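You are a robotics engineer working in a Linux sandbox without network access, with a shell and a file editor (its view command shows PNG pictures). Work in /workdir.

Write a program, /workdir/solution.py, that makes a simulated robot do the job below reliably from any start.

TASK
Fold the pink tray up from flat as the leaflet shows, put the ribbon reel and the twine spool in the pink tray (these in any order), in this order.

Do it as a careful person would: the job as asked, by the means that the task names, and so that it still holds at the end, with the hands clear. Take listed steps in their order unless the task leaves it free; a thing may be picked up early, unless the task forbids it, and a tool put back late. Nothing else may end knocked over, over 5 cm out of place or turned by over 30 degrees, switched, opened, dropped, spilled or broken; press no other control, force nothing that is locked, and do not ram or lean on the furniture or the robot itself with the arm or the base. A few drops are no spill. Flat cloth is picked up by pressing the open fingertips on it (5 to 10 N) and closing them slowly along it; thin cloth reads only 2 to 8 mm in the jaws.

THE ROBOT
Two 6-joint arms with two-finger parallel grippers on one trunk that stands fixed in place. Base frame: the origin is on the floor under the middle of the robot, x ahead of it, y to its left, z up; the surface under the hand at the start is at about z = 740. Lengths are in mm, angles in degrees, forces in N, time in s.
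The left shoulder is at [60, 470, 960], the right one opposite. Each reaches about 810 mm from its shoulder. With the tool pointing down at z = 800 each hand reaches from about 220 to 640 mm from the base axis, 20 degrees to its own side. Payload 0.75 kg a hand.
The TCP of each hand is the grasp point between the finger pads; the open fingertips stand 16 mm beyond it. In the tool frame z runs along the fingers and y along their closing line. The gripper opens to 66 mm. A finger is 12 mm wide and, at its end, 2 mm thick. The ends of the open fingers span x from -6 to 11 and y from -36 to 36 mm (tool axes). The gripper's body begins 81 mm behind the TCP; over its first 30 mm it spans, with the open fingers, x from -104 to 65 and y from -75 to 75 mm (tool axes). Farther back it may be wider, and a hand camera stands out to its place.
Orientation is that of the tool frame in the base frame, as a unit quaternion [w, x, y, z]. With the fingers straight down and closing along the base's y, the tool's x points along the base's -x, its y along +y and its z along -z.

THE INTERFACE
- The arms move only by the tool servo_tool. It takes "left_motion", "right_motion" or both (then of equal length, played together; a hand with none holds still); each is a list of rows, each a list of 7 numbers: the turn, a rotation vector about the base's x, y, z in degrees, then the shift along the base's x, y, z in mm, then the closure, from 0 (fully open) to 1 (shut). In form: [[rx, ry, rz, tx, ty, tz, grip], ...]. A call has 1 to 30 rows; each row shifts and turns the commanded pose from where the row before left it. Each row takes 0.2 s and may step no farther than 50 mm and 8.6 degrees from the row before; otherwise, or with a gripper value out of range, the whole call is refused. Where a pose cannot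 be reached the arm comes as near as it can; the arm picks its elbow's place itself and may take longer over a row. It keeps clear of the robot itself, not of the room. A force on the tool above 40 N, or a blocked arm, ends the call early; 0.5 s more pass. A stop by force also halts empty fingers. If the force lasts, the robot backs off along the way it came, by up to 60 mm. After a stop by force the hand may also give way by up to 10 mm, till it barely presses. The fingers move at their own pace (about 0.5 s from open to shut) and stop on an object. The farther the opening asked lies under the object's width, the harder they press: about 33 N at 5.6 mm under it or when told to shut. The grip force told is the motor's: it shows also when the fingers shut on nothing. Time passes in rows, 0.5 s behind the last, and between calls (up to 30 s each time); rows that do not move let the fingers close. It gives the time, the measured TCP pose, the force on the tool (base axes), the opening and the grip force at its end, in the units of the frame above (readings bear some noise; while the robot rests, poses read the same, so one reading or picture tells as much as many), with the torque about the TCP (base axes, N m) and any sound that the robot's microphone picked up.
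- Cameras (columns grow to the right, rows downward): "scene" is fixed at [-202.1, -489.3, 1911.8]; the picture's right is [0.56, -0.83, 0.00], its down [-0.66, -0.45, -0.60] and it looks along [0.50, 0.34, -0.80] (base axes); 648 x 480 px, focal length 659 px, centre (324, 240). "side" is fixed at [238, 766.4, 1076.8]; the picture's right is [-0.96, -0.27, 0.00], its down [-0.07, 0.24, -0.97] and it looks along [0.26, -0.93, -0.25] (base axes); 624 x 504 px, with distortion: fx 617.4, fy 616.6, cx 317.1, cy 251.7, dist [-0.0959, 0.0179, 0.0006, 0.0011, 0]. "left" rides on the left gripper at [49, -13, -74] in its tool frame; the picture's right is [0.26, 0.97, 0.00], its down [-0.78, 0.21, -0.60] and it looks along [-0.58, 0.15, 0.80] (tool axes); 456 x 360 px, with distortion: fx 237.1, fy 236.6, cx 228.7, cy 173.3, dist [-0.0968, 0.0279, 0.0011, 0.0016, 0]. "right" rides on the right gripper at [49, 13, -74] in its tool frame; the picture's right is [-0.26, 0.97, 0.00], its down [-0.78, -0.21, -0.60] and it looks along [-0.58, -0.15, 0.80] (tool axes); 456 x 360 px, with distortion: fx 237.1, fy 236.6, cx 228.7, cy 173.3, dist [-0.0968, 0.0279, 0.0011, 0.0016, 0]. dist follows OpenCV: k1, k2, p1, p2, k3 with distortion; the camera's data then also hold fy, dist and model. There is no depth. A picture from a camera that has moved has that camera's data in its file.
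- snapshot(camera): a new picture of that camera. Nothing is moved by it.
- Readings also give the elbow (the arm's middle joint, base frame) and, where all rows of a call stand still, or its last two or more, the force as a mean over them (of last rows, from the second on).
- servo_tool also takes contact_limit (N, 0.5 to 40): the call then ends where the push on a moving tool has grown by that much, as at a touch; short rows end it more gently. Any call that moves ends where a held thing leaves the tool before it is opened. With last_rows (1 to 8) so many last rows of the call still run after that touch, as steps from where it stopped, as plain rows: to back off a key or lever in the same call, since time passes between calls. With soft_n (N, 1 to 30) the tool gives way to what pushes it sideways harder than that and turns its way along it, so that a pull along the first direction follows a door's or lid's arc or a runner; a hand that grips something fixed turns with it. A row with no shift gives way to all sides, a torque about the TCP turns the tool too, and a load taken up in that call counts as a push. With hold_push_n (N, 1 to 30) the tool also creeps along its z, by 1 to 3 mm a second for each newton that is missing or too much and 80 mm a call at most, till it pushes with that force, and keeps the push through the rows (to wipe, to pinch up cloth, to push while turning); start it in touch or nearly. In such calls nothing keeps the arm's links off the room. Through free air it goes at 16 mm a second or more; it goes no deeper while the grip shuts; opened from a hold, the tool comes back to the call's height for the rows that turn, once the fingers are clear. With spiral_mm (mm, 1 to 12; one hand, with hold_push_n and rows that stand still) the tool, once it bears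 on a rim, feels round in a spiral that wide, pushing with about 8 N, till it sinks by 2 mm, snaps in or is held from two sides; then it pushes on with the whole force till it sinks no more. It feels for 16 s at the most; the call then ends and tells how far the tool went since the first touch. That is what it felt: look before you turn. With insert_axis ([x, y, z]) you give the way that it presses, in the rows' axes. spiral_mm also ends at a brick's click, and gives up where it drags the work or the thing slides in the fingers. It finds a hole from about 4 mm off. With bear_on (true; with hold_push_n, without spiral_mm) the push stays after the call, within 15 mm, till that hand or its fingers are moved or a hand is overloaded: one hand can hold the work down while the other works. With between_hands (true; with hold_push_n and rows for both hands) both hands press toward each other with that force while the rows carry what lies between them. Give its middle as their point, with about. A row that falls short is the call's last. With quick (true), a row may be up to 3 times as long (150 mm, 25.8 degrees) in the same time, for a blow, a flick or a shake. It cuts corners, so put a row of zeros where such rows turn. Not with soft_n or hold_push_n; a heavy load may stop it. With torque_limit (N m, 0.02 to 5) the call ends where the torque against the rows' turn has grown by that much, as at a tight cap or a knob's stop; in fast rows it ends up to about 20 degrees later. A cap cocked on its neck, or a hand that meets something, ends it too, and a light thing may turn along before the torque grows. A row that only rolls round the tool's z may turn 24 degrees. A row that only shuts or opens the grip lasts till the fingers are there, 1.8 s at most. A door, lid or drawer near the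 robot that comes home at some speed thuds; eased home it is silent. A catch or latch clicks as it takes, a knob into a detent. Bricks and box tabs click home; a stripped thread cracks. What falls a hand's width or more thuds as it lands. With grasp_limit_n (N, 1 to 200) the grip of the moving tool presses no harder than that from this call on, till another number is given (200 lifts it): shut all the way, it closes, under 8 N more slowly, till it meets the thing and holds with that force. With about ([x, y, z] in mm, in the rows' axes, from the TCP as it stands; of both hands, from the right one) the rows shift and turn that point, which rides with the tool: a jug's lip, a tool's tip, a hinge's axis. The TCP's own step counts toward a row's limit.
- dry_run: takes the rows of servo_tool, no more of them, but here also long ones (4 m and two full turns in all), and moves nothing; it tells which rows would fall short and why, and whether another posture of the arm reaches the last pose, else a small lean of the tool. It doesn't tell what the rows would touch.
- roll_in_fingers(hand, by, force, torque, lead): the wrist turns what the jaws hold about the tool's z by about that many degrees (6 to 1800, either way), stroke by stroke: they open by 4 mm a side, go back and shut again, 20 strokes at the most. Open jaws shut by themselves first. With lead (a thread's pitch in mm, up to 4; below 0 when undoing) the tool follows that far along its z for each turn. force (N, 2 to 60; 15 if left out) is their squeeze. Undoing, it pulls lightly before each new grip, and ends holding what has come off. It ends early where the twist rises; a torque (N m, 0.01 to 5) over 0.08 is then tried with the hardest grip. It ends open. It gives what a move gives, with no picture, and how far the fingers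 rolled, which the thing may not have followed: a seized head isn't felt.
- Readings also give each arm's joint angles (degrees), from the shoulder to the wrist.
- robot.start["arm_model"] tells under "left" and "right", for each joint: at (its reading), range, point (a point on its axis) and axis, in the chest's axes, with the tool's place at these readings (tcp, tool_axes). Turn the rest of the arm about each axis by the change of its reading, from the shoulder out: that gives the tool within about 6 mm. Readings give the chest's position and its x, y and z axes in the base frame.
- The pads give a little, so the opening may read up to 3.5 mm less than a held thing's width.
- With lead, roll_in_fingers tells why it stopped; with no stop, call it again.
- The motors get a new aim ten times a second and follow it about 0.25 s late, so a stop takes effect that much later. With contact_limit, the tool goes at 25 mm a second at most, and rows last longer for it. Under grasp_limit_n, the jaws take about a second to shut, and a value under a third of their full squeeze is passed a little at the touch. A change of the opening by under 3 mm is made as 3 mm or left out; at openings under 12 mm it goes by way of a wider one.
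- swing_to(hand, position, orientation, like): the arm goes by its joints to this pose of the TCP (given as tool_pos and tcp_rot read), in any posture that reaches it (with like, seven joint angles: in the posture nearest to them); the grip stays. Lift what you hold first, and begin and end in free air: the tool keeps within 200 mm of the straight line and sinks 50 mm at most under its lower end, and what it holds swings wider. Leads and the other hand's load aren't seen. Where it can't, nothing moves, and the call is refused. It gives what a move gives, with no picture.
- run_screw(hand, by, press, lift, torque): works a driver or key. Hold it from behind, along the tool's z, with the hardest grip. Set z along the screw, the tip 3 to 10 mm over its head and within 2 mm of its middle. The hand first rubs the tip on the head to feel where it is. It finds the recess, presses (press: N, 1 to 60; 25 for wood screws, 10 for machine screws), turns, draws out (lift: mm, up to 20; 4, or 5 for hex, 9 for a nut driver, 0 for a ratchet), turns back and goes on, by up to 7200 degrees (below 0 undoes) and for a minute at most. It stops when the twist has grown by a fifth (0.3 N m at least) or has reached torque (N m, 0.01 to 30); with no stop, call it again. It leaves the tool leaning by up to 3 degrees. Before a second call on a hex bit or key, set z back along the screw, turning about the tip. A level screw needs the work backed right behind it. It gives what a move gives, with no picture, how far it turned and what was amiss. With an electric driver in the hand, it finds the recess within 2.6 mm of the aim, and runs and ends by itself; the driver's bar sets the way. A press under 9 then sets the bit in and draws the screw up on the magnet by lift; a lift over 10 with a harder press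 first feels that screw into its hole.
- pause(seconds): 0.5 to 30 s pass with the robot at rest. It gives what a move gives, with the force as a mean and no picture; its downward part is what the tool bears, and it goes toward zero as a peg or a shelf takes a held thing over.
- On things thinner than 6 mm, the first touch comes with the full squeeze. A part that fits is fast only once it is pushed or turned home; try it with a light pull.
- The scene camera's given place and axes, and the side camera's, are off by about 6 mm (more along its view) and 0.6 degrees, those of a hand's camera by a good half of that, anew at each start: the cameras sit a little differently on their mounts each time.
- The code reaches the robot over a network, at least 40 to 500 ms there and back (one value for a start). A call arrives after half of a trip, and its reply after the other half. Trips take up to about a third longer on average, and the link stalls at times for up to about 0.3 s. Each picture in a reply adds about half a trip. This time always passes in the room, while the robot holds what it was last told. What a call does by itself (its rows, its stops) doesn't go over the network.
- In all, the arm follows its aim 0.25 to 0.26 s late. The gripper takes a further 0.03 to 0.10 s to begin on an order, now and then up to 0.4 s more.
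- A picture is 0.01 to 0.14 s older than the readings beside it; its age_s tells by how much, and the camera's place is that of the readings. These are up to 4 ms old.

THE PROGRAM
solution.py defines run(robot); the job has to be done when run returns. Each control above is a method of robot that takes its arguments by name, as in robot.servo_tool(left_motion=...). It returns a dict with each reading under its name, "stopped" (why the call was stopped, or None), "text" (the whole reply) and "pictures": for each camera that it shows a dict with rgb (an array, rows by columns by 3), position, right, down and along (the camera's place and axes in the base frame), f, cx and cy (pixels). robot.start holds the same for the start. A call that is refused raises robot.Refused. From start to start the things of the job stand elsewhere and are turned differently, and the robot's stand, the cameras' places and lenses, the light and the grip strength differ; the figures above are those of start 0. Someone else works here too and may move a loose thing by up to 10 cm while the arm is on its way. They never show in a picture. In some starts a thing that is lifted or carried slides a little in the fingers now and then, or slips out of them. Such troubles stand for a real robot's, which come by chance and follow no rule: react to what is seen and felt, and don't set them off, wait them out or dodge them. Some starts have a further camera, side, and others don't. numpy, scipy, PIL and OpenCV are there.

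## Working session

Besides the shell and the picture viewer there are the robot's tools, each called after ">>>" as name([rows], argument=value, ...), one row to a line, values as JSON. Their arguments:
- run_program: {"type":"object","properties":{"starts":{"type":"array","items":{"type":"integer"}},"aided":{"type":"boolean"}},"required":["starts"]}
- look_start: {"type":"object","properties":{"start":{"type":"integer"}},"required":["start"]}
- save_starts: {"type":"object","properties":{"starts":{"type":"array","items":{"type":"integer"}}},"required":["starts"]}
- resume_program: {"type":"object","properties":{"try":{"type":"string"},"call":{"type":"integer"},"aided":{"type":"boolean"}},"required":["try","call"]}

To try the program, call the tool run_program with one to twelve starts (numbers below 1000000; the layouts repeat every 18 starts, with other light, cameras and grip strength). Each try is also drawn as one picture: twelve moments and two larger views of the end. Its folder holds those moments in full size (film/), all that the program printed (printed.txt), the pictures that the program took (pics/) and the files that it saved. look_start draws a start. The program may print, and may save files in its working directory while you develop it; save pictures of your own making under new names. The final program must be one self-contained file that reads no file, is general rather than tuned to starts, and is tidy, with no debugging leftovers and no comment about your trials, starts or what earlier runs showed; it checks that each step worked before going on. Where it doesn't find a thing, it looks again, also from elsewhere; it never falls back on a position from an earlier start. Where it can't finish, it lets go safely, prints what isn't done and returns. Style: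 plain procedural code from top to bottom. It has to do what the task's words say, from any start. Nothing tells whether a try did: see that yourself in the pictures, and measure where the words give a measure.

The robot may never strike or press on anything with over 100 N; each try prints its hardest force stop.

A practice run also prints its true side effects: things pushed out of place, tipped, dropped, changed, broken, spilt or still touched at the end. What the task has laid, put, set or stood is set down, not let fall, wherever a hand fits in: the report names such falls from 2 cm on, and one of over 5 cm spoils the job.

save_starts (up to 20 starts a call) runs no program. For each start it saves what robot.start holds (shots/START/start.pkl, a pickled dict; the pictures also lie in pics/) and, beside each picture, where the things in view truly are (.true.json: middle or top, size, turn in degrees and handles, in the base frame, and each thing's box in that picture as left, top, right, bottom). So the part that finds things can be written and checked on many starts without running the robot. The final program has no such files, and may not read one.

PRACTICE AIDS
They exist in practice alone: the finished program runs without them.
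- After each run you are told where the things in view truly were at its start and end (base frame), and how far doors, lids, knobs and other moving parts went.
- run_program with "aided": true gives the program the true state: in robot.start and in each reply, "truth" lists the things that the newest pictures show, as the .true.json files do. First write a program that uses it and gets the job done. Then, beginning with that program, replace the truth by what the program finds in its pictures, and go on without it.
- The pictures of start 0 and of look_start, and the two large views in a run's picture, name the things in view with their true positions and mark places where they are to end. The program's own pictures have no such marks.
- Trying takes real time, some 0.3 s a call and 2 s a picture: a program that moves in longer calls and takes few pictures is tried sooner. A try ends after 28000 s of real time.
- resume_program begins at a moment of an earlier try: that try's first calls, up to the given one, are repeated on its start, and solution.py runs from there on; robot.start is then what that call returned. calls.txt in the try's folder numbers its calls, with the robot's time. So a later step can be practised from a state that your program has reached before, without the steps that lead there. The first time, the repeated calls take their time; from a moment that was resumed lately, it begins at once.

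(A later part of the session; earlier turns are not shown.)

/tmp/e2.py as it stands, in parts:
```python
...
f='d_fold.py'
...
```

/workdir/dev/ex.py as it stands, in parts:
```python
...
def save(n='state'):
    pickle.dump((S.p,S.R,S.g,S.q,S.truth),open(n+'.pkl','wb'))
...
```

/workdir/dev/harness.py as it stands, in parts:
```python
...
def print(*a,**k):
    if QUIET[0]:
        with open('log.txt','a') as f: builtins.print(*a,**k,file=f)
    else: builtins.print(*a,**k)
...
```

```bash
cd /workdir; python3 - <<'E'
import cv2,glob,numpy as np
ims=[]
for s in range(244,256):
    im=cv2.imread(sorted(glob.glob(f'runs/075_start{s}/film/*.png'))[-1]); im=cv2.resize(im,(340,255),interpolation=cv2.INTER_AREA); cv2.putText(im,str(s),(4,16),0,.6,(0,255,0),2); ims.append(im)
cv2.imwrite('/tmp/b.png',np.vstack([np.hstack(ims[i:i+4]) for i in (0,4,8)]))
rows=[]
for s,h,k in ((252,'right',None),(255,'right',None),(247,'left',None)):
    print(s,' '.join(f.split('/')[-1][:-4].replace('_left','L').replace('_right','R') for f in sorted(glob.glob(f'runs/075_start{s}/pics/*.png'))[-36:]))
E
```

```text
252 320L 322L 334L 384L 388R 392R 399R 403R 409R 411R 423R 471R 474R 480R 521R 525L 527L 530L 533L 535L 537L 541L 543L 548R 557L 560R 563R 565R 568R 570R 574R 576R 581L 591R 594L 597L
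255 292L 297R 305L 319L 321L 333L 386L 391R 394R 401R 405R 411R 414R 425R 472R 475R 481R 522R 527L 529L 531L 534L 538L 540L 545R 553L 557R 559R 561R 564R 568R 570R 575L 584R 587L 590L
247 307L 309L 321L 366L 370R 373R 380R 385R 391R 393R 404R 454R 458L 460L 463L 466L 470L 472L 478L 480L 482L 485L 489L 491L 496R 505L 508R 510R 512R 515R 519R 521R 526L 536R 539L 541L
```

View /tmp/b.png

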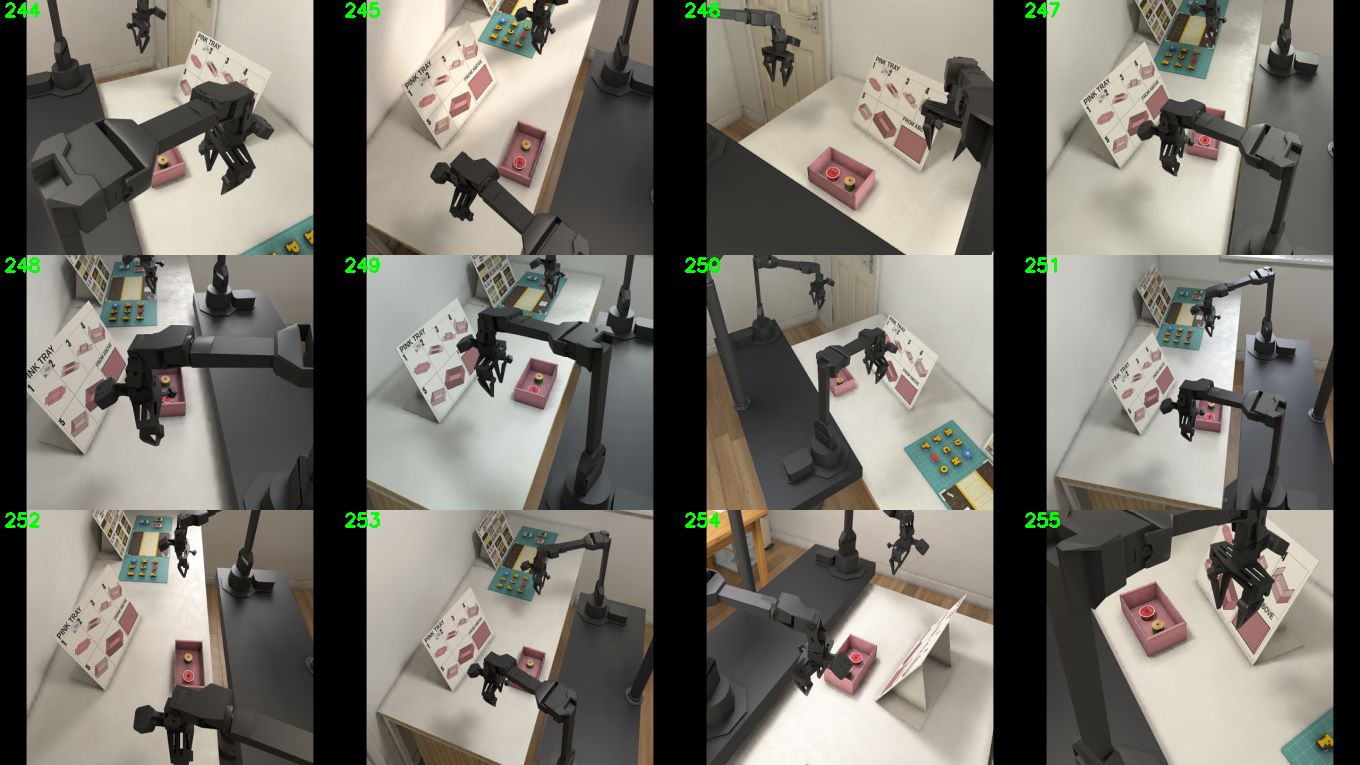

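```bash
cd /workdir && cmp solution.py dev/sol075.py && echo same_as_tested && python3 -m py_compile solution.py && wc -l solution.py && grep -nE "open\(|truth|pickle|imwrite|imread|\.save\(|np\.load" solution.py; ls runs | tail -14; for s in 247 252 255; do echo "== $s"; cat runs/075_start$s/printed.txt | tail -30; ls runs/075_start$s/pics | grep png | tail -25 | tr '\n' ' '; echo; done
```

```text
same_as_tested
1299 solution.py
074_start236
074_start237
075_start244
075_start245
075_start246
075_start247
075_start248
075_start249
075_start250
075_start251
075_start252
075_start253
075_start254
075_start255
== 247
Trying to put the ribbon reel in the tray: the ribbon reel is no longer there
The tray is folded, and the ribbon reel and the twine spool are in it.
454_right.png 458_left.png 460_left.png 463_left.png 466_left.png 470_left.png 472_left.png 478_left.png 480_left.png 482_left.png 485_left.png 489_left.png 491_left.png 496_right.png 505_left.png 508_right.png 510_right.png 512_right.png 515_right.png 519_right.png 521_right.png 526_left.png 536_right.png 539_left.png 541_left.png 
== 252
Trying to fold the right end: the tabs did not click
The tray is folded, and the ribbon reel and the twine spool are in it.
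471_right.png 474_right.png 480_right.png 521_right.png 525_left.png 527_left.png 530_left.png 533_left.png 535_left.png 537_left.png 541_left.png 543_left.png 548_right.png 557_left.png 560_right.png 563_right.png 565_right.png 568_right.png 570_right.png 574_right.png 576_right.png 581_left.png 591_right.png 594_left.png 597_left.png 
== 255
Trying to fold the right end: the tabs did not click
The tray is folded, and the ribbon reel and the twine spool are in it.
411_right.png 414_right.png 425_right.png 472_right.png 475_right.png 481_right.png 522_right.png 527_left.png 529_left.png 531_left.png 534_left.png 538_left.png 540_left.png 545_right.png 553_left.png 557_right.png 559_right.png 561_right.png 564_right.png 568_right.png 570_right.png 575_left.png 584_right.png 587_left.png 590_left.png 
```

```bash
cd /workdir && python3 - <<'E'
from PIL import Image, ImageDraw
items=[('252','423_right'),('252','471_right'),('252','521_right'),('255','425_right'),('255','472_right'),('255','522_right'),('247','466_left'),('247','470_left'),('247','472_left')]
import os
W,H=456,360
M=Image.new('RGB',(3*W,3*H))
for i,(s,n) in enumerate(items):
    p=f'runs/075_start{s}/pics/{n}.png'
    if not os.path.exists(p): print('missing',p); continue
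    im=Image.open(p).convert('RGB'); ImageDraw.Draw(im).text((5,5),s+' '+n,fill=(255,255,0))
    M.paste(im,((i%3)*W,(i//3)*H))
M.save('/tmp/retries.png')
E
ls runs/075_start247
```

```text
calls.txt
film
film.png
pics
printed.txt
solution.py
```

View /tmp/retries.png

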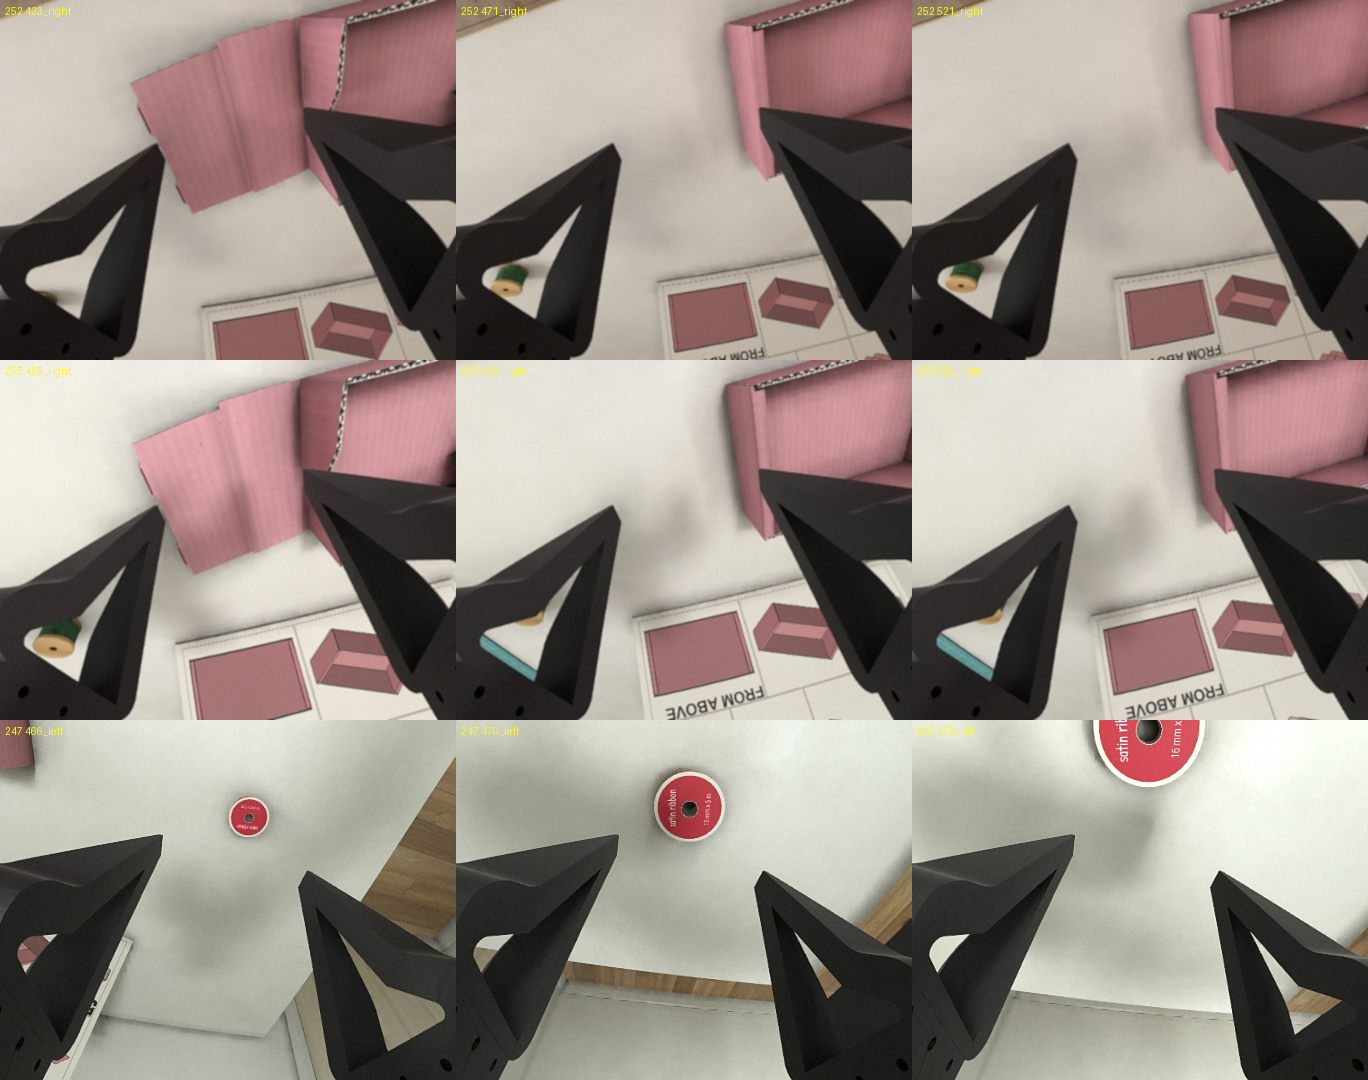

